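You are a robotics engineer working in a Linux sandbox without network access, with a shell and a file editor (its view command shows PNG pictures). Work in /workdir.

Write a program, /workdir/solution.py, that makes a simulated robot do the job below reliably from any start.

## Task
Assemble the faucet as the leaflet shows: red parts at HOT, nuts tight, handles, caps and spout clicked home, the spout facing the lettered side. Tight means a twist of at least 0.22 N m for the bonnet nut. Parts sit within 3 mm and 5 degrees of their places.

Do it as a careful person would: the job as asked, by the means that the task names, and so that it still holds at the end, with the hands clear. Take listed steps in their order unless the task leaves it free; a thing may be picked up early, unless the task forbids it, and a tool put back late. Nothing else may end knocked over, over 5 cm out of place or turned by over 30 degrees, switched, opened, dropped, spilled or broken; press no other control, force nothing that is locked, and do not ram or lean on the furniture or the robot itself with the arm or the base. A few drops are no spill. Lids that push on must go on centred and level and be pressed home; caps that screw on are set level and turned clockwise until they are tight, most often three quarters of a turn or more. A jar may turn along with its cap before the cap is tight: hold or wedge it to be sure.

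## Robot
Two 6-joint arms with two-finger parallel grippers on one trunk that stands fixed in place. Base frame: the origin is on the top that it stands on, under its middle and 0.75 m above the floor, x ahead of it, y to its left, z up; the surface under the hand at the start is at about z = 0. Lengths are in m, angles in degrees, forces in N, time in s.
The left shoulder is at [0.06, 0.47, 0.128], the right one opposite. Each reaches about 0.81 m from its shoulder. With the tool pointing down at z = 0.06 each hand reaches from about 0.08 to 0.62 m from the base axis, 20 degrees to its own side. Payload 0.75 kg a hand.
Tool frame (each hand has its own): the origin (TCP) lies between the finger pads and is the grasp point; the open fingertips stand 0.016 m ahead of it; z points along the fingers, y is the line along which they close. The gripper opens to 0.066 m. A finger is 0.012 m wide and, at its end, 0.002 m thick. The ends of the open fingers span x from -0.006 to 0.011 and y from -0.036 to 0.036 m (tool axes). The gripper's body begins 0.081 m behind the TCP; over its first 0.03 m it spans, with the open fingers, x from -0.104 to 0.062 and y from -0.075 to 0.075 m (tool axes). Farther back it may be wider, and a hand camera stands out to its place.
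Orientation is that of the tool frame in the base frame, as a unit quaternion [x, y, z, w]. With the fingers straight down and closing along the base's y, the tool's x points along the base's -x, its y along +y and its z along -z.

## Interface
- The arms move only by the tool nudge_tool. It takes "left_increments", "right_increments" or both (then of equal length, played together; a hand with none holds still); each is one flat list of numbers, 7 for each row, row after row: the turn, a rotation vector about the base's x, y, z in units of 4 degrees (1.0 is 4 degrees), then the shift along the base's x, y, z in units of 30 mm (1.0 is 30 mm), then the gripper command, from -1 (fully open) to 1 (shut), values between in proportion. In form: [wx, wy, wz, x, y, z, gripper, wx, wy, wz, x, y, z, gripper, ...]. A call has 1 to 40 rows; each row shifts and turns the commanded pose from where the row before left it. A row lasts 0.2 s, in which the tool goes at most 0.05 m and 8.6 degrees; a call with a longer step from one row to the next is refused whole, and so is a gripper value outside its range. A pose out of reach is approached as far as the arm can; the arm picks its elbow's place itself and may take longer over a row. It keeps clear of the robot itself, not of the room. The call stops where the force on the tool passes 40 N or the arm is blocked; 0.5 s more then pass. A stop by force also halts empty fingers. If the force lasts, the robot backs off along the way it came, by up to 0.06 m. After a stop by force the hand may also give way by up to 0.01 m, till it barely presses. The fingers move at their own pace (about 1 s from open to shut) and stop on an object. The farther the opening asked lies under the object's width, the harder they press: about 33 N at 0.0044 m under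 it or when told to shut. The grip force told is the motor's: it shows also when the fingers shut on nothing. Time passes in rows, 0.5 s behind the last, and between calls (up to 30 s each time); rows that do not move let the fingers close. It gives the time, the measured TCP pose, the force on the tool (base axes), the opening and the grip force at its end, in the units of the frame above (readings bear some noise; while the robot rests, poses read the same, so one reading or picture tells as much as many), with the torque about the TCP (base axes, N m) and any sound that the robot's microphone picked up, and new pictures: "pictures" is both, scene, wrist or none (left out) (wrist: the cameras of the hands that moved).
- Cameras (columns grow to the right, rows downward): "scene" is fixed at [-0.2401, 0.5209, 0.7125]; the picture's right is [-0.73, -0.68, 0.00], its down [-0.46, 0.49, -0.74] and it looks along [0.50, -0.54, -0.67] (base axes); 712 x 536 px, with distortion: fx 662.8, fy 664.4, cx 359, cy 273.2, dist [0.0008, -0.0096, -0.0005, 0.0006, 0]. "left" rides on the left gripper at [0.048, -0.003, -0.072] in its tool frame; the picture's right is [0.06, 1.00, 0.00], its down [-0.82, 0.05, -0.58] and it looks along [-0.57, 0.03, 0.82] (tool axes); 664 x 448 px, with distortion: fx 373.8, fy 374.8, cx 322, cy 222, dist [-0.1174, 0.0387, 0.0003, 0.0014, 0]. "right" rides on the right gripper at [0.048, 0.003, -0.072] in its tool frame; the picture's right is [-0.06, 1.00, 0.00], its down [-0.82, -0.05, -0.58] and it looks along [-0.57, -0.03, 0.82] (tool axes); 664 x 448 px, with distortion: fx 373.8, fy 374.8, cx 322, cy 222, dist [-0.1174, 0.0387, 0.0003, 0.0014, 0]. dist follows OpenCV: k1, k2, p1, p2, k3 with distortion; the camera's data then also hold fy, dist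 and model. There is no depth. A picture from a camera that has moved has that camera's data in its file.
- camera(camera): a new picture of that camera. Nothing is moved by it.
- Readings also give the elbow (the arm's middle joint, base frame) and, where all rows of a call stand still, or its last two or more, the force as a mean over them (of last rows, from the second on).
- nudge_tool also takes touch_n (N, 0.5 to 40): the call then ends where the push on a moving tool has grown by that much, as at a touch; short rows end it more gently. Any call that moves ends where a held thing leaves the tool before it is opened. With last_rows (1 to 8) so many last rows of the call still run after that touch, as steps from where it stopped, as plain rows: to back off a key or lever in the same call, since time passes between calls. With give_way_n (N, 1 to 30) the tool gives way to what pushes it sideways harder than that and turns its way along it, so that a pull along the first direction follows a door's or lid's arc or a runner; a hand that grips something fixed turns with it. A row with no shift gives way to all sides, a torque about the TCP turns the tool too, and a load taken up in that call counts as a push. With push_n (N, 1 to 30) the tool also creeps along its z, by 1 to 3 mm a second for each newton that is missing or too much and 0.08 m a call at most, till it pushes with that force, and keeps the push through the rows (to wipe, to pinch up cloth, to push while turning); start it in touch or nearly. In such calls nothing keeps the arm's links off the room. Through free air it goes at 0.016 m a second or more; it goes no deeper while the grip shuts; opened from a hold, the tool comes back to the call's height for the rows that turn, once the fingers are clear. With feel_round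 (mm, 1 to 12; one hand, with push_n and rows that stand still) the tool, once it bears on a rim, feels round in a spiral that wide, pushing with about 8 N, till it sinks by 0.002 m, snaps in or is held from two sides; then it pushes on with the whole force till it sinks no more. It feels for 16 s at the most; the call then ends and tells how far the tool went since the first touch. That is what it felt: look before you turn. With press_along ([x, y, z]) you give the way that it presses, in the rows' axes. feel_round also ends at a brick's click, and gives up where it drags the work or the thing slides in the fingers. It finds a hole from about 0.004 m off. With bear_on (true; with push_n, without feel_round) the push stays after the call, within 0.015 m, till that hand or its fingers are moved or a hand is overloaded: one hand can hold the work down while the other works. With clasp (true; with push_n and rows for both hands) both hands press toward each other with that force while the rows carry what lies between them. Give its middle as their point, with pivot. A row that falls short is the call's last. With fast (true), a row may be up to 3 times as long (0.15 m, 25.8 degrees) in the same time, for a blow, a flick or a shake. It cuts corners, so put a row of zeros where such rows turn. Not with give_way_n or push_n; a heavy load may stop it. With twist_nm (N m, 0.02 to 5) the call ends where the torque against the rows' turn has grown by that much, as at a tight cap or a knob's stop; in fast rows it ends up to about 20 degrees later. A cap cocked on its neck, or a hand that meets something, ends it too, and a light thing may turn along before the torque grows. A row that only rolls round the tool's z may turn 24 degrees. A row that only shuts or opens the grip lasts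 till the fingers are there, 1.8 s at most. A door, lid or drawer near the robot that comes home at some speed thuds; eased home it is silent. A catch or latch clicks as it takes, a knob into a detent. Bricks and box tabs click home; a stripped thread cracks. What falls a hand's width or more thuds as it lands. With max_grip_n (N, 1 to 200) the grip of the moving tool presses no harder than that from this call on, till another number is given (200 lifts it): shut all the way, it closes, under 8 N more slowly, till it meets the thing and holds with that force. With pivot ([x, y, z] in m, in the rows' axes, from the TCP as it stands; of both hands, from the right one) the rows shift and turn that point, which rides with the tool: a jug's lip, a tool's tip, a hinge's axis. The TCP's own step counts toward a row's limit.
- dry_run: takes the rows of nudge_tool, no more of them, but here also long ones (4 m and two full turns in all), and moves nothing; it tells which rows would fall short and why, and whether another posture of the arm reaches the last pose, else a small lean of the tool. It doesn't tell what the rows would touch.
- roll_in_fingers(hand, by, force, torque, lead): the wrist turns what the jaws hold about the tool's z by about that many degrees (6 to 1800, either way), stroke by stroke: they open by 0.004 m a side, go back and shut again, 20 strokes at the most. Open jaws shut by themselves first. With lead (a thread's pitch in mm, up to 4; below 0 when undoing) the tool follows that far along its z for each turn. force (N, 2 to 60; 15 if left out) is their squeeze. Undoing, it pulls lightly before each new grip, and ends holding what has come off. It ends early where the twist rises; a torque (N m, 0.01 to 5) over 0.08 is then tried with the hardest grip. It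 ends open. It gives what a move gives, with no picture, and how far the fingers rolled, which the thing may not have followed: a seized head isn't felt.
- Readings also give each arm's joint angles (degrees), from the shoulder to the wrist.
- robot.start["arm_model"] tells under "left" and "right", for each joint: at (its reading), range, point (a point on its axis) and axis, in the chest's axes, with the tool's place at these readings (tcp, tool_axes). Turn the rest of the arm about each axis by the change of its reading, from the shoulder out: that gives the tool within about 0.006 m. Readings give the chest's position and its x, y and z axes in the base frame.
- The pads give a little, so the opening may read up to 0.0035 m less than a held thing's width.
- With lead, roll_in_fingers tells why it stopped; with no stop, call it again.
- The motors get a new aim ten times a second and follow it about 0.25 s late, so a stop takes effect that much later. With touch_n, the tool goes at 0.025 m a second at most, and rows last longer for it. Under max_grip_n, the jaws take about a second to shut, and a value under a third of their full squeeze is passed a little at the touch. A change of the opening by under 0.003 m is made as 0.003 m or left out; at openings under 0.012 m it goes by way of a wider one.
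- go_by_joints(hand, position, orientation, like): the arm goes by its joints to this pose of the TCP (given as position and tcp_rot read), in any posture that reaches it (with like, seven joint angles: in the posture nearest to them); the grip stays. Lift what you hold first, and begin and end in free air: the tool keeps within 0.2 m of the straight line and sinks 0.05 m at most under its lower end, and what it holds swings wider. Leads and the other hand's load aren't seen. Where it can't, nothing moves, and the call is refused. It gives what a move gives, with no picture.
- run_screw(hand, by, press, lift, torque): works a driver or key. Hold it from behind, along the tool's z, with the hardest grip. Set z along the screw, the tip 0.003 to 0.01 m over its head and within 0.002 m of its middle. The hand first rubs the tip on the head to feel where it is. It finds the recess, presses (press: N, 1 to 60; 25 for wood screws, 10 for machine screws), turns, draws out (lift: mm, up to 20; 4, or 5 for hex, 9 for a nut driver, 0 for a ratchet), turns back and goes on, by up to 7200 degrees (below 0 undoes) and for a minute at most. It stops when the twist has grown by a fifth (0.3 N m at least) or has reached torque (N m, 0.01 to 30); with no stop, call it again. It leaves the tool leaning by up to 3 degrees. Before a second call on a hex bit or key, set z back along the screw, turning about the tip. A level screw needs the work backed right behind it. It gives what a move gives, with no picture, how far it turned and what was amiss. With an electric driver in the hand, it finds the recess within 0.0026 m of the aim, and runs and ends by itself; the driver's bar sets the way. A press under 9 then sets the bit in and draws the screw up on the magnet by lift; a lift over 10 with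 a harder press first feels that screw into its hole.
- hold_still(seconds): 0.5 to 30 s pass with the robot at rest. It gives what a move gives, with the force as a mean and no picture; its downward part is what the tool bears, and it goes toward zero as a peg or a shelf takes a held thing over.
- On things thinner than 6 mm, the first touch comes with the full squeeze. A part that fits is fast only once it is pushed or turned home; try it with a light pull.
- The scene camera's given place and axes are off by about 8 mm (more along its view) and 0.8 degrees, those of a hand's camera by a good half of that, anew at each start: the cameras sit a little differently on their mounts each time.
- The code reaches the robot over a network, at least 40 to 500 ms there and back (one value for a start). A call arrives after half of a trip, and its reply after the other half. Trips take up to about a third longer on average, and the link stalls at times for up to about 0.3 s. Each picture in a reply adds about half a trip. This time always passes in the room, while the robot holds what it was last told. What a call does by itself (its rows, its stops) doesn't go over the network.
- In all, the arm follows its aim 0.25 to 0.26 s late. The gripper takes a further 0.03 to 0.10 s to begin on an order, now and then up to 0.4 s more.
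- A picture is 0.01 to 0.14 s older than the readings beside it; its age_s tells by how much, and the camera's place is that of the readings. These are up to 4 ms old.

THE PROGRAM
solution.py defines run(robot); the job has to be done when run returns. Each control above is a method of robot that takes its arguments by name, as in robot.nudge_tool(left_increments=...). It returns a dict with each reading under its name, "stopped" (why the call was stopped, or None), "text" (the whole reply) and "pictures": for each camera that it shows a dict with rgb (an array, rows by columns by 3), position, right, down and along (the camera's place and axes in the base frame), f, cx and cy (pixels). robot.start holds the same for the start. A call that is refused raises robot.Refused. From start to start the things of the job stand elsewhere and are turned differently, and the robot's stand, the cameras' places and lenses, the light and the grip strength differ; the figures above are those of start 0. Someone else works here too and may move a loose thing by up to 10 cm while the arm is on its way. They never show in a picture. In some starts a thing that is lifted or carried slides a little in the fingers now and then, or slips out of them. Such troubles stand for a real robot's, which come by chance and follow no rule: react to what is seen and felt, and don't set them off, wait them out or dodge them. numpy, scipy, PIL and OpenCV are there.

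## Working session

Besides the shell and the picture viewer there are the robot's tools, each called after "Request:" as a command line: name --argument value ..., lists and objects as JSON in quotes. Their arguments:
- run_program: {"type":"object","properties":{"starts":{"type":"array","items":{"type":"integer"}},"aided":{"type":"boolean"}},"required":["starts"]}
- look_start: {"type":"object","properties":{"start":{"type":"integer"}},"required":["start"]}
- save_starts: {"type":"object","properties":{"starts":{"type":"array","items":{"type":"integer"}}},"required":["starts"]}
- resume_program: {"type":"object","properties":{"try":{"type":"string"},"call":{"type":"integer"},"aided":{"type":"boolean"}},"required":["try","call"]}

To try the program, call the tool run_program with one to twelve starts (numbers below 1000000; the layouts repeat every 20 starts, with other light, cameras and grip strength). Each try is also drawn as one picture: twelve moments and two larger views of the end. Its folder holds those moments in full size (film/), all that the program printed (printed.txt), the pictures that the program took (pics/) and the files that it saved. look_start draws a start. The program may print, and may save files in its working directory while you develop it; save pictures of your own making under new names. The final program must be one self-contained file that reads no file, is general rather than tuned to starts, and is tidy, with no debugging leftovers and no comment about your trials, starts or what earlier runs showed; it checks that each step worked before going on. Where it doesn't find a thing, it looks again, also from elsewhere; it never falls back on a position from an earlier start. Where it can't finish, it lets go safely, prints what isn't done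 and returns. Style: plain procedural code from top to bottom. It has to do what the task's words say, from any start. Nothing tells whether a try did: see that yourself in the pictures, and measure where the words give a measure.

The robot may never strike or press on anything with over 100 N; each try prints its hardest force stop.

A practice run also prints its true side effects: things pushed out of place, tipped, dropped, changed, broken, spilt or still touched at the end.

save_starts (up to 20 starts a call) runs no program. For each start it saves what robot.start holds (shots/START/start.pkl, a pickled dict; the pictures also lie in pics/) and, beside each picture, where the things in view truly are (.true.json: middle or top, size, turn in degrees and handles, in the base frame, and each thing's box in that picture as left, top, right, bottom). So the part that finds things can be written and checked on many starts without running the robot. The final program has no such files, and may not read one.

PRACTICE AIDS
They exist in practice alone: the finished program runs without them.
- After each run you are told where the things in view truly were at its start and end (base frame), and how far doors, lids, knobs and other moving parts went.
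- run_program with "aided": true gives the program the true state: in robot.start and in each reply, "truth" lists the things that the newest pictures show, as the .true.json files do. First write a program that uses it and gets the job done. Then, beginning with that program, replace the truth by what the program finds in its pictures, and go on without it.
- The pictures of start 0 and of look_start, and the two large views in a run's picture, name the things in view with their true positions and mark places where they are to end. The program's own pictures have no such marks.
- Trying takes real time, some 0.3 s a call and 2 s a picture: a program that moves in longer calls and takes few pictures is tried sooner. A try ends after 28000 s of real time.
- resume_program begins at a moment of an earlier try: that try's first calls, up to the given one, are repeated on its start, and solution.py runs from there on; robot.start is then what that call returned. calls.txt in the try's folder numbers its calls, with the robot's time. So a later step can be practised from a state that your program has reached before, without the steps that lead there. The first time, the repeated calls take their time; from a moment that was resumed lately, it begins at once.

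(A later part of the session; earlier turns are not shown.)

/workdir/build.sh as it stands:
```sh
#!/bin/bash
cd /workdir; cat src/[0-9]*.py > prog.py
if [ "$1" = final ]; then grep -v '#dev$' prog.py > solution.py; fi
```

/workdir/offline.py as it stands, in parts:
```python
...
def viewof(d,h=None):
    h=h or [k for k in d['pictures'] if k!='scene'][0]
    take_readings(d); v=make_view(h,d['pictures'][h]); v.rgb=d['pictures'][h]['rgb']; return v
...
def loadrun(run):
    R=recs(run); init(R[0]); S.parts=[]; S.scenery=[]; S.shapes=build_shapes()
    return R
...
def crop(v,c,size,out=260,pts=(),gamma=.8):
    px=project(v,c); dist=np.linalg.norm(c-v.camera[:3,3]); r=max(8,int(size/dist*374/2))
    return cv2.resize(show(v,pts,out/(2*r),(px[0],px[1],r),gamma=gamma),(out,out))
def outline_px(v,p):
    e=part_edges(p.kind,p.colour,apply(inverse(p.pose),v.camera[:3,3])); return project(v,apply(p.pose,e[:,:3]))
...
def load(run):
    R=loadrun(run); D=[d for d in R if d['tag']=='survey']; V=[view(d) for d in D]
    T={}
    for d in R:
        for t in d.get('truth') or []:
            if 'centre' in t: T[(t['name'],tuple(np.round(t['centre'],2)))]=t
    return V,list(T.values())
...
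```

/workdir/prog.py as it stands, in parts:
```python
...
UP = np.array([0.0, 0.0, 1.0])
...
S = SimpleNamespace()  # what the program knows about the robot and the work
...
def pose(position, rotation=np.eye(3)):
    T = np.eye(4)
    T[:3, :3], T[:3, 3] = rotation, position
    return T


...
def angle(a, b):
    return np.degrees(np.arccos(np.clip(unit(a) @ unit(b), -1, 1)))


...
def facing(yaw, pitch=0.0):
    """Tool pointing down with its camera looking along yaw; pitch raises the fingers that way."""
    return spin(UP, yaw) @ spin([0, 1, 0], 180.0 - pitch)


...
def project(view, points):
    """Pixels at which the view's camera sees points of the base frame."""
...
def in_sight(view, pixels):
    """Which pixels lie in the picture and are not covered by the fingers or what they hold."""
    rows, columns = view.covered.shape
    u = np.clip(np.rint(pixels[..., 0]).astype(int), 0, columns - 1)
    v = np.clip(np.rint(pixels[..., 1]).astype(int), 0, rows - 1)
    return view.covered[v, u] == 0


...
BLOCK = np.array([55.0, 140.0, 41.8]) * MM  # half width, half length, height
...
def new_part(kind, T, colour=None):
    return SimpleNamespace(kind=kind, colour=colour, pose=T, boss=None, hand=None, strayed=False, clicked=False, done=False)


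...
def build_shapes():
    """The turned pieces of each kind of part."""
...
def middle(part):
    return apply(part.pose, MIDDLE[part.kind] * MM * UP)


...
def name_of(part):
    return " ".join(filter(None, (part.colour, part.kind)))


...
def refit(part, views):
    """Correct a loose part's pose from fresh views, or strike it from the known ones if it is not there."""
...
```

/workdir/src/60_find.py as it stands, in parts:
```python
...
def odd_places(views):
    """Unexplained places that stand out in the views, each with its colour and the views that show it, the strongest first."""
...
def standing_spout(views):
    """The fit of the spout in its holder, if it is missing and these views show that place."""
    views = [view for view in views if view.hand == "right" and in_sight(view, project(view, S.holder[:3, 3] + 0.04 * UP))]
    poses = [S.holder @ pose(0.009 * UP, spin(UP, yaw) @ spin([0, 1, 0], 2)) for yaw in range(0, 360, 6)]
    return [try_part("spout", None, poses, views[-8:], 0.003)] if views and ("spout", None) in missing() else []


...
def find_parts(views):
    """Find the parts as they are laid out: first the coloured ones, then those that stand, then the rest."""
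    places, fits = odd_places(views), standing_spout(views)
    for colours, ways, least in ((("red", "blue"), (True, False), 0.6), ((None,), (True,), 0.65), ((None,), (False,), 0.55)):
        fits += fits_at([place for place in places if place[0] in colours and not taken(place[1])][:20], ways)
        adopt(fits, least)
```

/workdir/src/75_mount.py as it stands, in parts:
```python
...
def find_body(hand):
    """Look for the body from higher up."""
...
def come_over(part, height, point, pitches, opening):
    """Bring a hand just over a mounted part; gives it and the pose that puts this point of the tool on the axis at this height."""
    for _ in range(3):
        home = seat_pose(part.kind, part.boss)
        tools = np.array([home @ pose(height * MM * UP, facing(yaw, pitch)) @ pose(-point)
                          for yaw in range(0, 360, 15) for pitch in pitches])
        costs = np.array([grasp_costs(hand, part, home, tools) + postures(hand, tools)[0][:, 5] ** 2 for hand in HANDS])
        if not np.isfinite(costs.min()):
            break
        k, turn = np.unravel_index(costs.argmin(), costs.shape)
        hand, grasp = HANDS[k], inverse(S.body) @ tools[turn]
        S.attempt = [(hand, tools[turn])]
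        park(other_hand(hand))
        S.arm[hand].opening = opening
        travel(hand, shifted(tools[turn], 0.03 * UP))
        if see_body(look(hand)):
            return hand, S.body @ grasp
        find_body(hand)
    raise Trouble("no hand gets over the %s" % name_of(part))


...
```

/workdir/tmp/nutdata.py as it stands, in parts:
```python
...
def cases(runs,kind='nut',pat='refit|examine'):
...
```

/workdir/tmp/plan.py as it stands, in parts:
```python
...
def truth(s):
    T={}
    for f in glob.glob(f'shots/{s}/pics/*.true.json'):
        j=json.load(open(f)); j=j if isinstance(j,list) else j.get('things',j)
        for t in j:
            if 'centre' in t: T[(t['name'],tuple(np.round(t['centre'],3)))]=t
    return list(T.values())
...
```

```bash
cd /workdir && cat > tmp/t3.py <<'E'
import sys; sys.path.insert(0,'/workdir/tmp')
from nutdata import *
import prog as P
P.say=lambda *a:None; P.shot=lambda *a:None; P.outline=lambda *a:None; P.pose_truth=lambda *a:''; P.dpose=lambda a,b:0
k=0
for run,n,what,V,q in cases(['043_start213','042_start210','042_start205','043_start212','043_start214','043_start215'],pat='refit'):
    tilt=q.truth['tilt']
    if 30<tilt<150: continue
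    k+=1
    if run=='043_start213' and 440<n<720 and k%3: continue
    out=[]
    for R in (np.eye(3),facing(0)):
        p=new_part('nut',pose(q.centre-R[:,2]*0.008+[0.002,-0.001,0],R)); p.strayed=True; S.parts=[p]; S.phantoms=[]
        try: refit(p,V); out.append((round(angle(p.pose[:3,2],UP)),((middle(p)-q.centre)*1e3).round(1)))
        except Trouble as t: out.append('lost')
    print(run[9:],n,tilt,out,flush=True)
E
timeout 550 python3 - < tmp/t3.py
```

```text
213 181 0 [(0, array([-3.4, -1.4, -0.7])), (0, array([-3.4, -1.5, -0.7]))]
213 201 0 [(0, array([-4.8,  0.7,  0.8])), (0, array([-4.4,  0.7,  0.5]))]
213 318 180 [(180, array([-0.7,  0.9,  2.5])), (180, array([-0.7,  0.9,  2.5]))]
213 337 180 [(180, array([1.2, 3. , 0.2])), (180, array([1.3, 3. , 0.3]))]
213 343 180 [(180, array([0.2, 0.9, 0.9])), (180, array([0.2, 0.9, 0.9]))]
213 348 180 [(180, array([1.2, 3. , 0. ])), (180, array([ 1.1,  3.1, -0.1]))]
213 353 180 [(180, array([0.6, 0.6, 0.7])), (180, array([0.7, 0.3, 0.1]))]
213 358 180 [(180, array([1.3, 3.1, 0.4])), (180, array([1.3, 3.1, 0.4]))]
213 364 180 [(172, array([0.7, 0.7, 0.9])), (172, array([0.7, 0.7, 0.9]))]
213 385 180 [(180, array([0.2, 0.6, 0.3])), (175, array([ 0.2,  0.6, -0. ]))]
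213 404 180 [(180, array([1.2, 2.8, 0.3])), (180, array([1.2, 2.7, 0.4]))]
213 409 180 [(180, array([0.3, 0.2, 0.4])), (177, array([ 0.3, -0.3, -0.8]))]
213 414 180 [(180, array([1.2, 2.6, 0.2])), (180, array([1.2, 2.6, 0.2]))]
213 419 180 [(180, array([0.4, 0. , 0.5])), (180, array([ 0.4, -0.1, -0.1]))]
213 424 180 [(173, array([1.2, 2.8, 0.1])), (180, array([ 1.1,  3. , -0. ]))]
213 429 180 [(180, array([0.6, 0.3, 0.8])), (180, array([0.6, 0.3, 0.8]))]
213 434 180 [(160, array([2. , 2.9, 2.3])), (180, array([0.8, 2.7, 1.2]))]
213 445 180 [(180, array([1.2, 2.8, 0.6])), (180, array([1.2, 2.8, 0.6]))]
213 460 180 [(180, array([ 0.5, -0.2,  0.2])), (180, array([ 0.5, -0.2, -0.1]))]
213 475 180 [(180, array([1.1, 2.7, 0.2])), (180, array([1. , 2.8, 0.2]))]
213 490 180 [(180, array([0.5, 0.1, 0.6])), (180, array([ 0.5, -0. ,  0.1]))]
213 505 180 [(180, array([1.2, 2.7, 0.1])), (180, array([1.2, 2.7, 0.1]))]
213 522 180 [(172, array([0.7, 0.4, 1.1])), (172, array([0.7, 0.4, 1.1]))]
213 546 180 [(180, array([1.4, 2.8, 0.5])), (180, array([1.4, 2.8, 0.5]))]
213 562 180 [(165, array([1.1, 0. , 3.6])), (165, array([1.1, 0. , 3.6]))]
213 577 180 [(180, array([1.2, 2.9, 0.3])), (180, array([1.2, 2.9, 0.3]))]
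213 592 180 [(175, array([0.5, 0. , 0.3])), (175, array([0.5, 0. , 0.3]))]
213 619 180 [(180, array([-0.1,  0.4,  1.3])), (180, array([-0.1,  0.4,  1.3]))]
213 631 180 [(180, array([-0. ,  0.8,  1.6])), (167, array([0.7, 0.1, 2.2]))]
213 768 0 [(0, array([-0.3,  2.5,  0.1])), (0, array([-0.3,  2.5,  0.1]))]
213 788 0 [(0, array([-0.1,  3.4,  0.4])), (0, array([-0.1,  3.4,  0.4]))]
210 62 0 [(0, array([-0.5, -0.1, -1.1])), (0, array([-0.5, -0.1, -1.1]))]
210 131 180 [(173, array([-0. ,  0.9, -0.3])), (174, array([-0. ,  0.9, -0.5]))]
210 135 180 [(180, array([-0.1,  0.8, -0.5])), (180, array([-0.1,  0.8, -0.5]))]
210 139 180 [(175, array([ 0.2,  0.9, -1.1])), (180, array([-0.2,  0.6, -0.5]))]
210 144 180 [(172, array([0.1, 0.6, 1.7])), (172, array([0.1, 0.6, 1.7]))]
210 185 0 [(0, array([ 0. ,  0.2, -0.3])), (0, array([ 0.1,  0.3, -0.4]))]
210 205 0 [(0, array([-0.2,  0. , -0.9])), (0, array([-0.2,  0.1, -0.9]))]
205 61 0 [(0, array([-0.3, -0.4, -0.2])), (0, array([-0.3, -0.4, -0.2]))]
205 79 0 [(3, array([ 0.3,  0.5, -0.5])), (4, array([ 0.4,  0.5, -0.8]))]
205 107 0 [(0, array([ 0.1, -0.4,  1. ])), (0, array([ 0.1, -0.4,  1. ]))]
205 133 0 [(0, array([-0.3, -0.4,  0.6])), (0, array([-0.4, -0.4,  0.5]))]
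212 187 0 [(0, array([-0.8, -0.3, -0.4])), (0, array([-0.8, -0.3, -0.4]))]
212 278 0 [(2, array([0.5, 1.2, 0.5])), (0, array([0.7, 1. , 0.3]))]
212 297 0 [(0, array([0.4, 2.7, 1.1])), (0, array([0.4, 2.7, 1.1]))]
214 184 0 [(0, array([-2.5, -1.5,  0.2])), (0, array([-2.5, -1.5,  0.2]))]
214 275 0 [(0, array([-3.7,  1.5,  2. ])), (0, array([-3.7,  1.5,  2. ]))]
214 294 0 [(0, array([-0.4,  1.5,  0.2])), (0, array([-0.4,  1.5,  0.1]))]
215 191 0 [(0, array([-0.6, -0.7, -1.1])), (0, array([-0.6, -0.7, -1.1]))]
215 306 0 [(0, array([ 1.7, -0.5,  0.7])), (0, array([ 1.8, -0.6,  0.6]))]
215 325 0 [(0, array([2. , 1.6, 0.5])), (0, array([2. , 1.7, 0.3]))]
```

```bash
cd /workdir && awk -F'[][ ]' '$2>=300 && $2<=450' runs/043_start213/dev.txt | grep -v "   sink" | cut -c1-200 | head -70; echo ======; awk -F'[][ ]' '$2>=105 && $2<=200' runs/043_start217/dev.txt | grep -v "   sink" | cut -c1-260; echo =====;  awk -F'[][ ]' '$2>=600 && $2<=720' runs/043_start231/dev.txt | grep -v "   sink" | cut -c1-220
```

```text
[301 t704] body 0.75 326 marks 157 181 [-0.26  0.22 -0.05 -0.   -0.   -0.01]
[306 t722]    >> roll_in_fingers the twist at the wrist rose to the torque asked for None
[306 t722] rolled 0.0 2 [ 0.14  2.48 -1.22  1.23  0.17 -7.21] F[ 0.6 -1.3  1.2] M[ 0.04  0.04 -0.01] w57.2 g0.0
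[312 t734] body 0.76 188 marks 80 109 [ 0.28  0.24 -0.08 -0.01 -0.01 -0.13]
[312 t734] measure nut 0.77 [-0.37  0.35  0.95  0.6   0.03 -0.  ] [90, 94, 93, -18, -39, -33] TRUTH d[-1.  -0.7  0. ] tilt 0 yaw 122.0
[312 t734] RESULT nut hot False 1.0 0.6 0.0
[312 t734] CHECKPOINT step3 312
[314 t737] PLAN nut cold left 9.8 tilt 6 at [318. 217.  11.] to [192.   0.   0.]
[318 t747] refit nut 0.56 0.5 [-0.35 -0.74 -0.55  2.85  3.48 -2.19] tilt 0 TRUTH d[ 0.5 -0.8 -2.9] tilt 180
[321 t752] at grasp [ 0.57  0.4   0.52  0.1   0.09 -0.06] F[-0.2  0.7  1.9] M[0.03 0.08 0.02] w57.2 g0.0
[322 t754] shut [ 1.35  1.18 -0.    0.32 -0.25 -0.41] F[ 0.9 -2.4 11.5] M[0.19 0.18 0.05] w36.7 g31.9
[324 t756] held 0.37 firm [-0.01 -0.    0.55 -0.11 -0.6  -0.01] [8, -10, -9, -11, -8] F[ 0.  -0.1 -2.9] M[-0.04 -0.11  0.02] w36.7 g31.1 TRUTH d[ 0.1 -0.3 -2.3] tilt 180 vs 1
[326 t763] held 0.35 firm [-0.01 -0.05  0.24 -0.21 -0.49 -0.05] [6, -12, -6, -13, -4] F[-0.1 -0.8  0.6] M[ 0.05  0.04 -0.04] w36.7 g31.8 TRUTH d[-0.2  0.7 -1.6] tilt 179 vs 0
[329 t768]    >> nudge_tool stopped in row 7 (left hand): the force on the tool changed by as much as was asked; the c None
[329 t768] down [-0.83  2.17  1.84  0.26  0.18 -0.21] F[0.1 2.  0.2] M[-0.07 -0.03  0.  ] w36.7 g31.9
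[332 t772] PLAN nut cold right 1.4 tilt 10 at [192.   0.   0.] to None
[337 t791] refit nut 0.74 0.72 [  -0.64    5.55   15.69   -6.76 -179.87    0.  ] tilt 180 TRUTH d[-1.2 -3.  -0.2] tilt 180
[337 t791] PLAN nut cold left 38.4 tilt 30 at [191.   6.  16.] to [336. 206.  27.]
[343 t824] refit nut 0.55 0.49 [ -0.96  -2.27 -14.6  176.82 -33.69  -0.  ] tilt 0 TRUTH d[-0.2 -0.7 -1.6] tilt 180
[343 t824] PLAN nut cold right 1.5 tilt 10 at [190.   3.   1.] to None
[348 t845] refit nut 0.7 0.67 [   1.      2.28   14.39 -178.49  -23.3     0.  ] tilt 180 TRUTH d[-1.2 -3.  -0. ] tilt 180
[348 t845] PLAN nut cold left 38.9 tilt 30 at [191.   6.  15.] to [336. 206.  27.]
[353 t865] refit nut 0.49 0.5 [ -0.64  -2.08 -15.4  -53.45 171.88  -0.01] tilt 0 TRUTH d[-0.6 -0.9 -0.6] tilt 180
[353 t865] PLAN nut cold right 1.4 tilt 10 at [191.   3.   0.] to None
[358 t886] refit nut 0.71 0.65 [   0.76    2.06   15.87   29.13 -177.63    0.01] tilt 180 TRUTH d[-1.4 -3.  -0.5] tilt 180
[358 t886] PLAN nut cold left 38.4 tilt 30 at [192.   6.  16.] to [336. 206.  27.]
[364 t918] refit nut 0.56 0.33 [  0.24  -2.67   0.23  -2.89   7.84 -87.56] tilt 172 TRUTH d[-0.6 -0.7 -0.8] tilt 180
[369 t925] at grasp [ 1.13 -1.56  2.74 -0.24 -0.07  0.48] F[ 0.3  0.3 -2.2] M[-0.03 -0.02  0.01] w57.6 g0.0
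[370 t926] shut [ 0.72 -2.56  4.12 -0.61 -0.08  0.21] F[ 1.4 -1.1  0.3] M[ 0.05  0.02 -0.06] w37.2 g32.3
[372 t929] held 0.53 LOOSE [ 1.25  0.04 -6.32  0.03  1.75 -0.54] [-4, -5, 2, -8, -12] F[ 0.5 -0.7 -2.9] M[-0.07 -0.02  0.01] w37.2 g31.9 TRUTH d[-0.9  0.3 -6. ] tilt 180 vs 173
[373 t938]    >> nudge_tool stopped in row 38 (left hand): the held thing left the tool; the commanded pose is now the None
[373 t938] TROUBLE the nut slipped out of the fingers check_grip < send < play < travel < put_down < fetch
[375 t943] changes [[300.0, 244.0, 18.0], [260.0, 132.0, 18.0], [316.0, 84.0, 18.0]]
[381 t957] examine [300. 244.  18.] [('nut', np.float64(0.57), np.float64(0.78), array([284.,  99.,  11.]), 4, 'TRUTH d[ 1.  -3.6 -4. ] tilt 180'), ('nut', np.float64(0.22), np.float64(0.57), array([2
[381 t957] PLAN nut cold left 10.1 tilt 14 at [284.  98.   4.] to [192.   0.   0.]
[385 t968] refit nut 0.6 0.55 [ 1.2  -2.53 -2.67  2.1  -0.71 -2.37] tilt 3 TRUTH d[-0.2 -0.8 -1.4] tilt 180
[388 t972] at grasp [-0.42 -0.49 -0.31  0.2  -0.11  0.1 ] F[ 0.6 -0.9  1.3] M[0.09 0.09 0.05] w57.6 g0.1
[389 t974] shut [-0.63 -0.92 -0.7   0.13 -0.24 -0.46] F[-0.3  0.6  8.5] M[ 0.09  0.22 -0.03] w36.9 g32.1
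[391 t977] held 0.3 firm [-0.66  0.06  0.23  0.32  0.75  0.14] [3, -14, -10, -11, -14] F[ 0.  -0.3 -2.3] M[-0.08 -0.06 -0.01] w36.9 g31.8 TRUTH d[-0.6 -0.3 -1.6] tilt 180 vs 2
[393 t983] held 0.34 firm [-1.    0.01  0.56  0.37  0.94  0.22] [5, -28, -18, -17, -7] F[-0.2 -0.6  0.6] M[ 0.1   0.   -0.05] w36.9 g32.2 TRUTH d[-0.6  0.2 -0.8] tilt 176 vs 5
[396 t988]    >> nudge_tool stopped in row 8 (left hand): the force on the tool changed by as much as was asked; the c None
[396 t988] down [ 0.46 -0.94  0.4  -0.47 -0.06 -0.21] F[-0.4  0.2 -0.4] M[-0.13  0.01  0.01] w36.9 g31.5
[399 t993] PLAN nut cold right 1.4 tilt 10 at [192.   0.   0.] to None
[404 t1014] refit nut 0.69 0.71 [   1.39    2.37   15.77   -2.34 -179.98    0.  ] tilt 180 TRUTH d[-1.2 -2.8 -0.3] tilt 180
[404 t1014] PLAN nut cold left 38.9 tilt 30 at [193.   2.  16.] to [336. 206.  27.]
[409 t1035] refit nut 0.52 0.56 [ -0.76  -1.95 -15.25  45.94 173.48   5.93] tilt 4 TRUTH d[-0.2 -0.3 -1.1] tilt 180
[409 t1035] PLAN nut cold right 1.5 tilt 12 at [193.   0.   1.] to None
[414 t1056] refit nut 0.71 0.72 [  0.75   1.7   15.2  141.76 107.56   5.06] tilt 180 TRUTH d[-1.2 -2.5 -0.3] tilt 180
[414 t1056] PLAN nut cold left 38.9 tilt 30 at [193.   2.  16.] to [336. 206.  27.]
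[419 t1077] refit nut 0.47 0.5 [ -0.87  -2.06 -15.78  44.6  174.39  -0.01] tilt 0 TRUTH d[-0.3 -0.5 -0.5] tilt 180
[419 t1077] PLAN nut cold right 1.3 tilt 10 at [193.   0.  -0.] to None
[424 t1098] refit nut 0.71 0.55 [   1.82    2.68   15.58  -98.25 -146.32    8.38] tilt 174 TRUTH d[-1.3 -2.8 -0.1] tilt 180
[424 t1098] PLAN nut cold left 40.7 tilt 32 at [194.   3.  16.] to [336. 206.  27.]
[429 t1120] refit nut 0.51 0.54 [  -1.26   -2.29  -14.76 -170.38   27.39    5.48] tilt 4 TRUTH d[-0.5 -0.4 -1.3] tilt 180
[429 t1120] PLAN nut cold right 1.5 tilt 9 at [193.   0.   1.] to None
[434 t1136] refit nut 0.43 0.4 [  1.3    2.58  -7.72   6.11   1.23 -87.11] tilt 7 TRUTH d[-1.2 -3.1  6.5] tilt 180
[438 t1142] at grasp [ 0.37 -1.93  7.3  -0.63  0.01  0.08] F[-0.2 -0.9 -1.8] M[ 0.11 -0.04 -0.01] w57.6 g0.0
[438 t1142] TROUBLE the fingers do not get round the nut close_on < take < fetch < mount < attempt
[440 t1144] PLAN nut cold right 1.9 tilt 10 at [194.   3.  -7.] to None
[445 t1161] refit nut 0.66 0.68 [  -1.     -0.64   23.01 -123.46 -126.38   -9.93] tilt 180 TRUTH d[-1.2 -2.8 -0.6] tilt 180
[445 t1161] PLAN nut cold left 39.7 tilt 30 at [193.   2.  16.] to [336. 206.  27.]
[450 t1183] refit nut 0.48 0.52 [ -0.99  -2.32 -15.87  67.17 166.99  -0.01] tilt 0 TRUTH d[-0.2 -0.5 -0.7] tilt 180
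[450 t1183] PLAN nut cold right 1.4 tilt 10 at [192.   0.   0.] to None
======
[105 t276] shut [ 0.56  0.59  0.18 -0.05 -0.18  0.15] F[0.5 0.4 6.2] M[-0.03  0.11  0.02] w12.5 g32.2
[107 t279] held 0.64 firm [ 0.43 -0.06  0.15  0.09 -0.68 -0.07] [23, 10, 11, 3, 3] F[-0.4  0.2 -2. ] M[ 0.02 -0.07  0.  ] w12.5 g32.4 TRUTH d[ 1.5 -0.9 -0.5] tilt 0 vs 1
[109 t286] held 0.58 firm [ 0.47  0.18  0.32  0.57 -0.99  0.2 ] [20, 4, 11, 2, 4] F[0.5 0.4 0.9] M[0.07 0.04 0.02] w12.6 g32.3 TRUTH d[ 0.3 -0.6 -0.3] tilt 1 vs 1
[109 t286] body 0.67 72 marks 28 41 [-0.12  0.   -0.01 -0.01  0.02 -0.09]
[139 t326] body 0.85 126 marks 93 99 [ 0.56 -0.4   0.01 -0.01  0.01  0.17]
[139 t326] measure red valve 0.47 [ 0.02 -0.52  0.55 -1.59 -0.87  0.  ] [18, 17, 16, -4, -2, -2] TRUTH d[ 0.   0.3 -0. ] tilt 0 yaw 17.0
[139 t326] RESULT red valve hot False 0.5 1.8 0.0
[139 t326] CHECKPOINT step1 139
[141 t330] TROUBLE no hand can take the blue valve as it lies next_move < fetch < mount < attempt
[142 t330] changes []
[148 t346] examine [ 270. -184.    0.] [('blue valve', np.float64(0.19), np.float64(0.27), array([ 274., -178.,   77.]), 158, 'TRUTH d[ 28.1 433.7 -34. ] tilt 0')]
[154 t362] body 0.86 332 marks 199 230 [-0.63  0.17  0.02  0.02 -0.01  0.03]
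[154 t362] on boss blue valve 0.35 [ 2.19  0.45  1.4   2.14 -6.71 -0.01] TRUTH d[-10.8 430.4 -49.3] tilt 0
[187 t440] examine [301. 258.  27.] [('blue valve', np.float64(0.55), np.float64(0.69), array([301., 258.,  27.]), 0, 'TRUTH d[-1.2  0.2 -0.6] tilt 0')]
[187 t440] after search missing []
[187 t440] PLAN blue valve cold left 10.6 tilt 10 at [301. 258.   9.] to [204. -12.   0.]
[191 t451] refit blue valve 0.69 0.66 [  -0.56    0.36   -0.59    0.     -0.   -175.76] tilt 0 TRUTH d[-0.6 -0.2  0. ] tilt 0
[194 t456] at grasp [-0.51 -0.13 -0.11  0.09  0.07 -0.02] F[ 0.9 -0.2  2.1] M[ 0.06  0.07 -0.01] w33.5 g0.1
[195 t458] shut [-1.59 -1.14 -0.76 -0.12  0.31 -0.61] F[-0.8  0.3  7.9] M[ 0.12  0.09 -0.01] w12.5 g31.9
[197 t461] held 0.72 firm [-0.46  0.05  0.33  0.37 -0.57 -0.03] [28, 17, 10, 3, 12] F[ 0.6 -0.4 -2.1] M[-0.11 -0.05  0.03] w12.5 g32.0 TRUTH d[-0.2 -0.7  0.2] tilt 1 vs 1
[199 t467] held 0.71 firm [-0.39 -0.01  0.39 -0.08 -0.63  0.01] [27, 17, 10, 10, 6] F[ 0.  -1.1  1.1] M[ 0.07 -0.01 -0.01] w12.5 g32.1 TRUTH d[-0.3  0.2 -0.3] tilt 0 vs 1
=====
[617 t1174] STUCK (0, 0) 11.8
[645 t1201] body 0.81 72 marks 34 34 [-0.33  0.49  0.    0.    0.    0.16]
[645 t1201] measure handle 0.63 [-0.19 -0.74  2.65  0.43  0.01 -0.74] [105, 101, 78, -19, -29, -61] TRUTH d[-0.   0.3  2. ] tilt 0 yaw 89.0
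[647 t1204] body 0.73 30 marks 5 5 [-0.59 -0.7  -0.   -0.   -0.   -0.37]
[649 t1208] body 0.85 236 marks 157 168 [ 0.19 -1.02 -0.07 -0.05  0.02 -0.09]
[651 t1212] body 0.74 31 marks 5 5 [-0.91  0.31 -0.   -0.    0.   -0.31]
[653 t1215] body 0.86 237 marks 158 168 [ 0.14  0.3   0.03  0.01  0.   -0.06]
[655 t1219] body 0.77 31 marks 5 5 [-0.58  0.03 -0.   -0.   -0.   -0.07]
[657 t1223] body 0.84 237 marks 157 168 [ 0.39 -0.02  0.03  0.01  0.    0.03]
[657 t1223] TROUBLE no hand gets over the handle come_over < press < mount < attempt
[661 t1230] body 0.89 89 marks 26 26 [-0.4   0.41 -0.01 -0.    0.02  0.01]
[661 t1230] measure handle 0.6 [-0.47 -0.16  2.51  0.76  1.82 -1.2 ] [85, 92, 92, 4, -45, -43] TRUTH d[0.  0.3 2. ] tilt 0 yaw 89.0
[663 t1234] body 0.81 43 marks 19 19 [-0.98  0.07  0.01  0.01 -0.   -0.33]
[681 t1249]    >> nudge_tool None snap
[688 t1260] body 0.49 83 marks 29 44 [ 1.44  0.29 -0.   -0.    0.    1.02]
[688 t1260] measure handle 0.63 [ 0.46 -0.75  1.   -0.08 -0.66 -1.82] [104, 71, 67, -20, -48, -49] TRUTH d[ 1.  -0.7 -0. ] tilt 0 yaw 89.0
[688 t1260] RESULT handle hot True 1.0 0.6 -1.8
[688 t1260] CHECKPOINT step8 688
[690 t1265] PLAN handle cold right 1.4 tilt 15 at [ 360. -361.    8.] to None
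[694 t1276] refit handle 0.6 0.6 [-0.22  0.44 -0.99 -0.   -0.    0.41] tilt 0 TRUTH d[4.1 1.2 0.8] tilt 0
[697 t1279] at grasp [-0.04  0.01 -0.43 -0.08  0.07  0.13] F[-0.1  0.7  1.9] M[-0.03  0.08 -0.06] w40.0 g0.2
[698 t1285] shut [ 0.57 -0.48 -0.23 -0.19 -0.01  0.15] F[-1.6  0.   9.7] M[-0.12 -0.07 -0.04] w22.3 g30.8
[700 t1287] held 0.44 firm [ 0.82 -0.11  0.71  0.32 -0.66 -0.13] [19, 12, 12, 7, 16] F[ 0.7 -0.3 -3.1] M[ 0.06 -0.07  0.  ] w19.4 g30.9 TRUTH d[ 4.7  1.2 -0.7] tilt 2 vs 1
[702 t1294] held 0.6 LOOSE [ 0.34  0.02  2.79 -0.38 -2.29 -0.69] [20, 9, 26, 14, 14] F[ 0.  -0.1  0. ] M[-0.04  0.03 -0.02] w19.4 g30.8 TRUTH d[1.9 0.6 2.1] tilt 0 vs 1
[702 t1294] body 0.74 140 marks 66 78 [-0.73 -0.86 -0.03 -0.01 -0.02 -0.82]
```

```bash
cd /workdir && head -24 runs/043_start217/dev.txt | cut -c1-240; sed -n 1,80p src/40_body.py; sed -n '/^def obstacles/,/^def /p' src/50_paths.py; ls runs/043_start217/shots | head -12
```

```text
[57 t138] l [ 0.2  0.4 -0.7 -0.9  0.7  3. ] [-1.9  4.2 -4.7] [-0.7 -0.1  0. ] | r [-0.5 -0.   0.   0.9 -0.1  2. ] [ 2.6 -4.2 -5.5] [-0.2 -0.4 -0.2] body [310.9 -69.6] -0.07
[57 t138] missing []
[57 t138] after search missing []
[57 t138] CHECKPOINT found 57
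[59 t173] PLAN red valve hot left 31.9 tilt 17 at [504. 169.  11.] to [343. 233.  18.]
[63 t188] refit red valve 0.78 0.8 [-1.83  0.65 -0.09 -0.74 -3.71  0.21] tilt 92 TRUTH d[ 0.5 -0.4 -0.1] tilt 90
[66 t192] at grasp [-0.19 -0.3   0.47 -0.42 -0.07 -0.05] F[-5.5  1.1  2.6] M[0.06 0.15 0.  ] w32.9 g0.1
[67 t194] shut [ 1.95  1.61  0.01 -0.09 -0.46  0.35] F[-2.6  1.3 -0.6] M[ 0.03  0.06 -0.01] w12.5 g32.4
[69 t197] held 0.71 firm [ 0.18  0.08  0.03 -0.01 -0.66 -0.44] [27, 17, 17, 16, 19] F[ 0.  -0.2 -2.5] M[-0.04 -0.09  0.  ] w12.5 g32.0 TRUTH d[ 0.7 -0.2 -0.2] tilt 90 vs 92
[71 t205] held 0.8 firm [ 0.01  0.03  0.15 -0.01 -1.96 -0.34] [35, 22, 21, 22, 23] F[ 0.  -0.1  0.7] M[ 0.06  0.08 -0.04] w12.5 g32.0 TRUTH d[ 0.5 -0.   0.4] tilt 88 vs 89
[74 t210]    >> nudge_tool stopped in row 7 (left hand): the force on the tool changed by as much as was asked; the c None
[74 t210] down [-0.95  0.47 -0.38 -0.23  0.01  0.1 ] F[0.3 0.  1.8] M[-0.04 -0.12 -0.02] w12.6 g32.6
[77 t215] PLAN red valve hot left 19.1 tilt 40 at [343. 233.  18.] to [430. 440.   0.]
[81 t228] refit red valve 0.84 0.8 [-1.49  1.62 -1.19  1.85  1.81 -0.24] tilt 90 TRUTH d[0.2 0.1 1.3] tilt 90
[84 t233] at grasp [-0.13  0.18  0.29 -0.07 -0.06 -0.03] F[-0.6 -1.   1.9] M[ 0.05 -0.03  0.05] w33.5 g0.2
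[85 t235] shut [-0.    0.72 -0.62  0.14 -0.   -0.03] F[-0.3 -1.4  4.7] M[ 0.06 -0.02  0.  ] w18.6 g32.0
[87 t238] held 0.75 firm [-0.26  0.11 -0.2   0.02  0.48  0.05] [39, 27, 28, 27, 26] F[ 0.  -1.9 -1.9] M[ 0.01  0.01 -0.02] w18.6 g31.8 TRUTH d[ 0.2 -0.1  1.3] tilt 90 vs 90
[89 t248] held 0.75 firm [-0.06  0.08 -0.11  0.07 -0.12  0.04] [39, 24, 16, 28, 28] F[ 2.  -0.4  0.5] M[0.06 0.08 0.06] w18.6 g32.3 TRUTH d[ 0.5 -1.8  0.7] tilt 4 vs 4
[94 t256]    >> nudge_tool stopped in row 7 (left hand): the force on the tool changed by as much as was asked; the c None
[94 t256] down [ 0.64 -1.32 -0.57  0.13  0.05 -0.05] F[ 0.1  1.3 -0.3] M[-0.04 -0.11 -0.03] w18.6 g32.1
[97 t260] PLAN red valve hot left 4.4 tilt 15 at [430. 440.   0.] to None
[101 t270] refit red valve 0.7 0.7 [-0.88 -4.5   0.43  0.    0.   -0.99] tilt 0 TRUTH d[ 0.4 -1.2 -0.4] tilt 0
[104 t274] at grasp [-0.03  0.62  0.36  0.05  0.11  0.16] F[0.2 0.8 0.6] M[0.01 0.1  0.03] w33.5 g0.0
[105 t276] shut [ 0.56  0.59  0.18 -0.05 -0.18  0.15] F[0.5 0.4 6.2] M[-0.03  0.11  0.02] w12.5 g32.2
# ---------------------------------------------------------------- the faucet body and the calibration

BLOCK = np.array([55.0, 140.0, 41.8]) * MM  # half width, half length, height
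PLATE = 56.5 * MM
BOSS = {"hot": np.array([0, 101.7, 75.7]) * MM, "middle": np.array([0, 0, 80.0]) * MM,
        "cold": np.array([0, -101.7, 75.7]) * MM}  # the middle of each mouth, in the body's frame
LABEL = np.array([[-51.0, 71.6], [-31.8, 71.6], [-31.8, 131.8], [-51.0, 131.8]]) * MM
ARM_DOUBT = np.r_[np.radians([1.5, 0.8, 0.8, 4.0, 2.0, 2.0]), [4 * MM] * 3, np.radians([0.45] * 3)]


def turned_to(eye, edge, side):
    """The points of an edge whose outer side is turned to the eye (1) or away from it (-1)."""
    return edge[side * (unit(eye - edge[:, :3]) * edge[:, 6:9]).sum(1) > 0.03]


def landmarks(eye):
    """Edges of the labels, the open bosses and the parts fixed on the others, and the eye, in the body's frame."""
    edges = []
    for side, colour in ((1, (0, -0.8, 0.6)), (-1, (0, 0, 1))):
        corners = np.c_[LABEL * [1, side], [BLOCK[2]] * 4]
        for a, b in zip(corners, np.roll(corners, -1, 0)):
            count = int(np.linalg.norm(b - a) / (3.5 * MM))
            edges.append(line_edge(a, b, count, unit(a + b - 2 * corners.mean(0)), colour))
    for name, mouth in BOSS.items():
        outer, bore, lip, depth = np.array((13.93, 9.3, 10.43, 1.4) if name == "middle" else (14.35, 10.39, 11.35, 1.2)) * MM
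        stack = sorted((part for part in S.parts if part.boss == name and part.kind != "sleeve"), key=lambda part: SEAT[part.kind])
        if not stack:
            edges += [turned_to(eye, ring_edge(mouth, outer, 32, (0, 0, -1)), -1),
                      turned_to(eye, ring_edge(mouth - depth * UP, bore, 32, (0.7, 0, 0.7)), -1),
                      turned_to(eye, ring_edge(mouth, lip, 32, (0.7, 0, 0.7)), 1)]
        covers = [SEAT[part.kind] + STACKS[part.kind][-1][2] for part in stack if part.kind in ("nut", "bell")]
        for part in [part for part in stack if part.kind in ("valve", "handle", "cap", "spout")][-1:]:
            if part.done and part.kind != "spout":
                T = inverse(S.body) @ seat_pose(part.kind, name)
                own = carried(T, part_edges(part.kind, part.colour, apply(inverse(T), eye)))
                edges.append(own[(own[:, 2] > max([76.5, *covers]) * MM) & (np.linalg.norm(own[:, :2] - mouth[:2], axis=1) < 0.011)])
    return np.concatenate(edges)


def body_edges(eye):
    """Edges of the body that show from this point, both in the body's frame."""
    edges = []
    for side in (1, -1):
        x, y, z = (BLOCK - 0.5 * MM) * [side, side, 1]
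        edges += [line_edge((x, -0.13, z), (x, 0.13, z), 40, (side, 0, 0), (0.8, -0.6, 0)),
                  line_edge((-0.048, y, z), (0.048, y, z), 16, (0, side, 0), (0.8, -0.6, 0)),
                  line_edge((side * 0.0275, -0.075, PLATE), (side * 0.0275, 0.075, PLATE), 30, (side, 0, 0), (0, 0.7, 0.7))]
    return np.r_[landmarks(eye), turned_to(eye, np.concatenate(edges), -1)]


def match_body(view, body, reach):
    """Body edges found in the view, with their points in the body's frame."""
    edges = body_edges(apply(inverse(body), view.camera[:3, 3]))
    match = match_edges(view, carried(body, edges), reach)
    match.points = apply(inverse(body), match.points)
    return match


def match_fingers(view, reach):
    """Finger edges found in the view, with their points in the tool's frame."""
    edges = []
    for side in (1, -1):
        tip, corner, inner, outer_tip, outer = (FINGER + [0, view.width / 2, 0]) * [1, side, 1]
        edges += [line_edge(tip + 0.15 * (corner - tip), corner + 0.15 * (tip - corner), 8, (0, -side, 0), (1, 0, 0)),
                  line_edge(tip + 0.05 * (inner - tip), inner, 24, (0, -side, 0), (1, 0, 0)),
                  line_edge(outer_tip + 0.05 * (outer - outer_tip), outer, 24, (0.8, 0.6 * side, 0.3), (1, 0, 0))]
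    match = match_edges(view, carried(view.tool, np.concatenate(edges)), reach, masked=False)
    match.points = apply(inverse(view.tool), match.points)
    return match


def label_guess(view):
    """A rough pose of the body from the HOT and COLD labels in a view; None if neither shows whole."""
    a, b = view.lab[..., 1], view.lab[..., 2]
    found = []
    for side, mask in ((1, (a > 26) & (a > 1.15 * b)), (-1, b < -14)):
        mask = cv2.morphologyEx(mask.astype(np.uint8), cv2.MORPH_CLOSE, np.ones((3, 3), np.uint8))
        for contour in cv2.findContours(mask, cv2.RETR_EXTERNAL, cv2.CHAIN_APPROX_NONE)[0]:
            if cv2.contourArea(contour) < 200:
                continue
def obstacles(hand=None, without=()):
    """Solids for all that stands on the table, and for the other arm if a hand is named."""
    solids = [solid(S.body @ pose(BLOCK[2] / 2 * UP), BLOCK * [1, 1, 0.5]),
              solid(S.body @ pose(PLATE / 2 * UP), [0.029, 0.132, PLATE / 2], 0.027),
              rod([0, 0, 0], [0, 0, 0.09], 0.05), rod([0, 0, 0], [0, 0, 0.6], 0.03)]
    solids += [rod(*apply(S.body, [mouth * [1, 1, 0], mouth]), 0.0145) for mouth in BOSS.values()]
    solids += [solid(pose(S.body[:3, 3] + [x, y, 0]), half) for x, y, half in KEEP_OUT]
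    for name, arm in S.arm.items():
        foot = arm.points[0] * [1, 1, 0]
        solids.append(rod(foot, foot + 0.15 * UP, 0.108))
        if hand not in (None, name):
            solids += arm_solids(name)
    for part in S.parts:
        if part.hand is None and not any(part is other for other in without):
            solids += part_solids(part)
    return np.array(solids + S.scenery)


def hand_balls(opening):
0063_000_refit.jpg
0063_001_refit.jpg
0069_002_held.jpg
0071_003_held.jpg
0081_004_refit.jpg
0081_005_refit.jpg
0087_006_held.jpg
0089_007_held.jpg
0101_008_refit.jpg
0101_009_refit.jpg
0107_010_held.jpg
0109_011_held.jpg
```

```bash
cd /workdir && cat > tmp/t.py <<'E'
import sys; sys.path.insert(0,'/workdir/tmp')
from nutdata import *
run='043_start217'
R=loadrun(run); st=pickle.load(open(f'runs/{run}/ck_found.pkl','rb'))['state']; vars(S).update(st); S.shapes=build_shapes()
for p in S.parts: print(name_of(p),(middle(p)*1e3).round(),round(angle(p.pose[:3,2],UP)),round(p.score,2),round(p.share,2))
V=[viewof(d) for d in R if d['tag']=='survey' and d['n']<58]
p=[p for p in S.parts if p.colour=='blue' and p.kind=='valve'][0]
ims=[crop(v,middle(p),0.12,300,[outline_px(v,p)]) for v in V if in_sight(v,project(v,middle(p)[None]))[0]]
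c=np.array([.301,.258,.027])
ims+=[crop(v,c,0.12,300) for v in V if in_sight(v,project(v,c[None]))[0]]
ims+=[0*ims[0]]*(-len(ims)%5)
cv2.imwrite('tmp/a.png',np.vstack([np.hstack(ims[i:i+5]) for i in range(0,len(ims),5)]))
E
python3 - < tmp/t.py
```

```text
blue cap [ 225. -267.   14.] 0 1.11 0.91
red cap [ 218. -311.   14.] 9 1.06 0.93
spout [ 414. -295.   36.] 3 0.94 0.73
red valve [521. 168.   9.] 96 1.14 0.82
handle [ 324. -296.   21.] 0 1.2 0.68
handle [ 344. -446.   20.] 0 0.98 0.58
nut [423. 205.  15.] 0 0.98 0.82
sleeve [ 223. -480.   19.] 0 0.96 0.79
bell [267. 139.  24.] 0 0.81 0.6
nut [347. 322.  15.] 0 0.77 0.71
bell [440. 302.  25.] 0 0.75 0.57
blue valve [ 270. -184.   52.] 86 0.59 0.44Traceback (most recent call last):
  File "<stdin>", line 11, in <module>
IndexError: list index out of range
```

View /workdir/tmp/a.png

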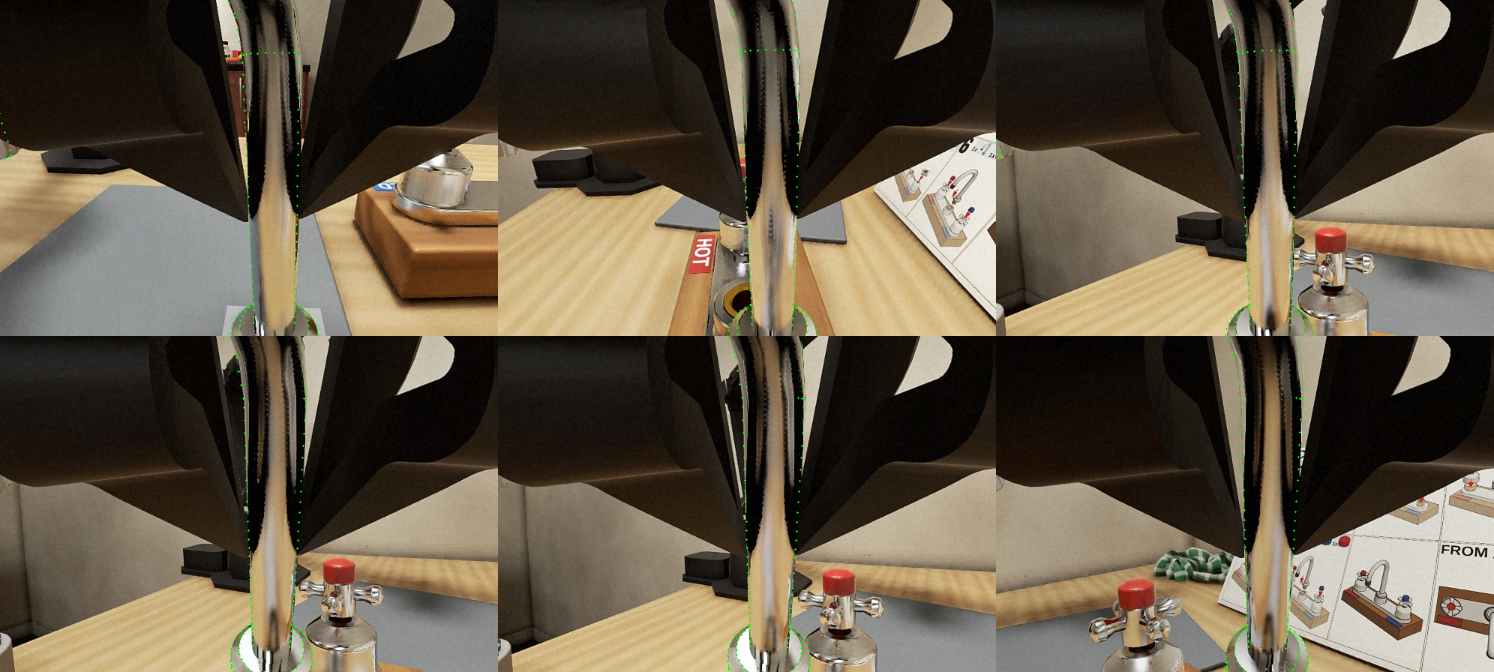

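```bash
cd /workdir && python3 - <<'E'
p='src/60_find.py'; s=open(p).read()
s=s.replace('''    """Find the parts as they are laid out: first the coloured ones, then those that stand, then the rest."""
    places, fits = odd_places(views), standing_spout(views)
''','''    """Find the parts as they are laid out beside the body: first the coloured ones, then those that stand, then the rest."""
    places, fits = [place for place in odd_places(views) if place[1][2] < BLOCK[2]], standing_spout(views)
''')
open(p,'w').write(s)
p='src/75_mount.py'; s=open(p).read()
s=s.replace('''            return hand, S.body @ grasp
        find_body(hand)
''','''            return hand, S.body @ grasp
        S.spoilt += S.attempt
        find_body(hand)
''')
open(p,'w').write(s)
E
./build.sh; cp -r src bak/c16; cmp solution.py solution_dev.py && cat solution.py
```

```text
import sys; sys.path.insert(0,'/workdir')
from devrun import *
def run(robot):
    guarded(P.run,Logged(robot))
```

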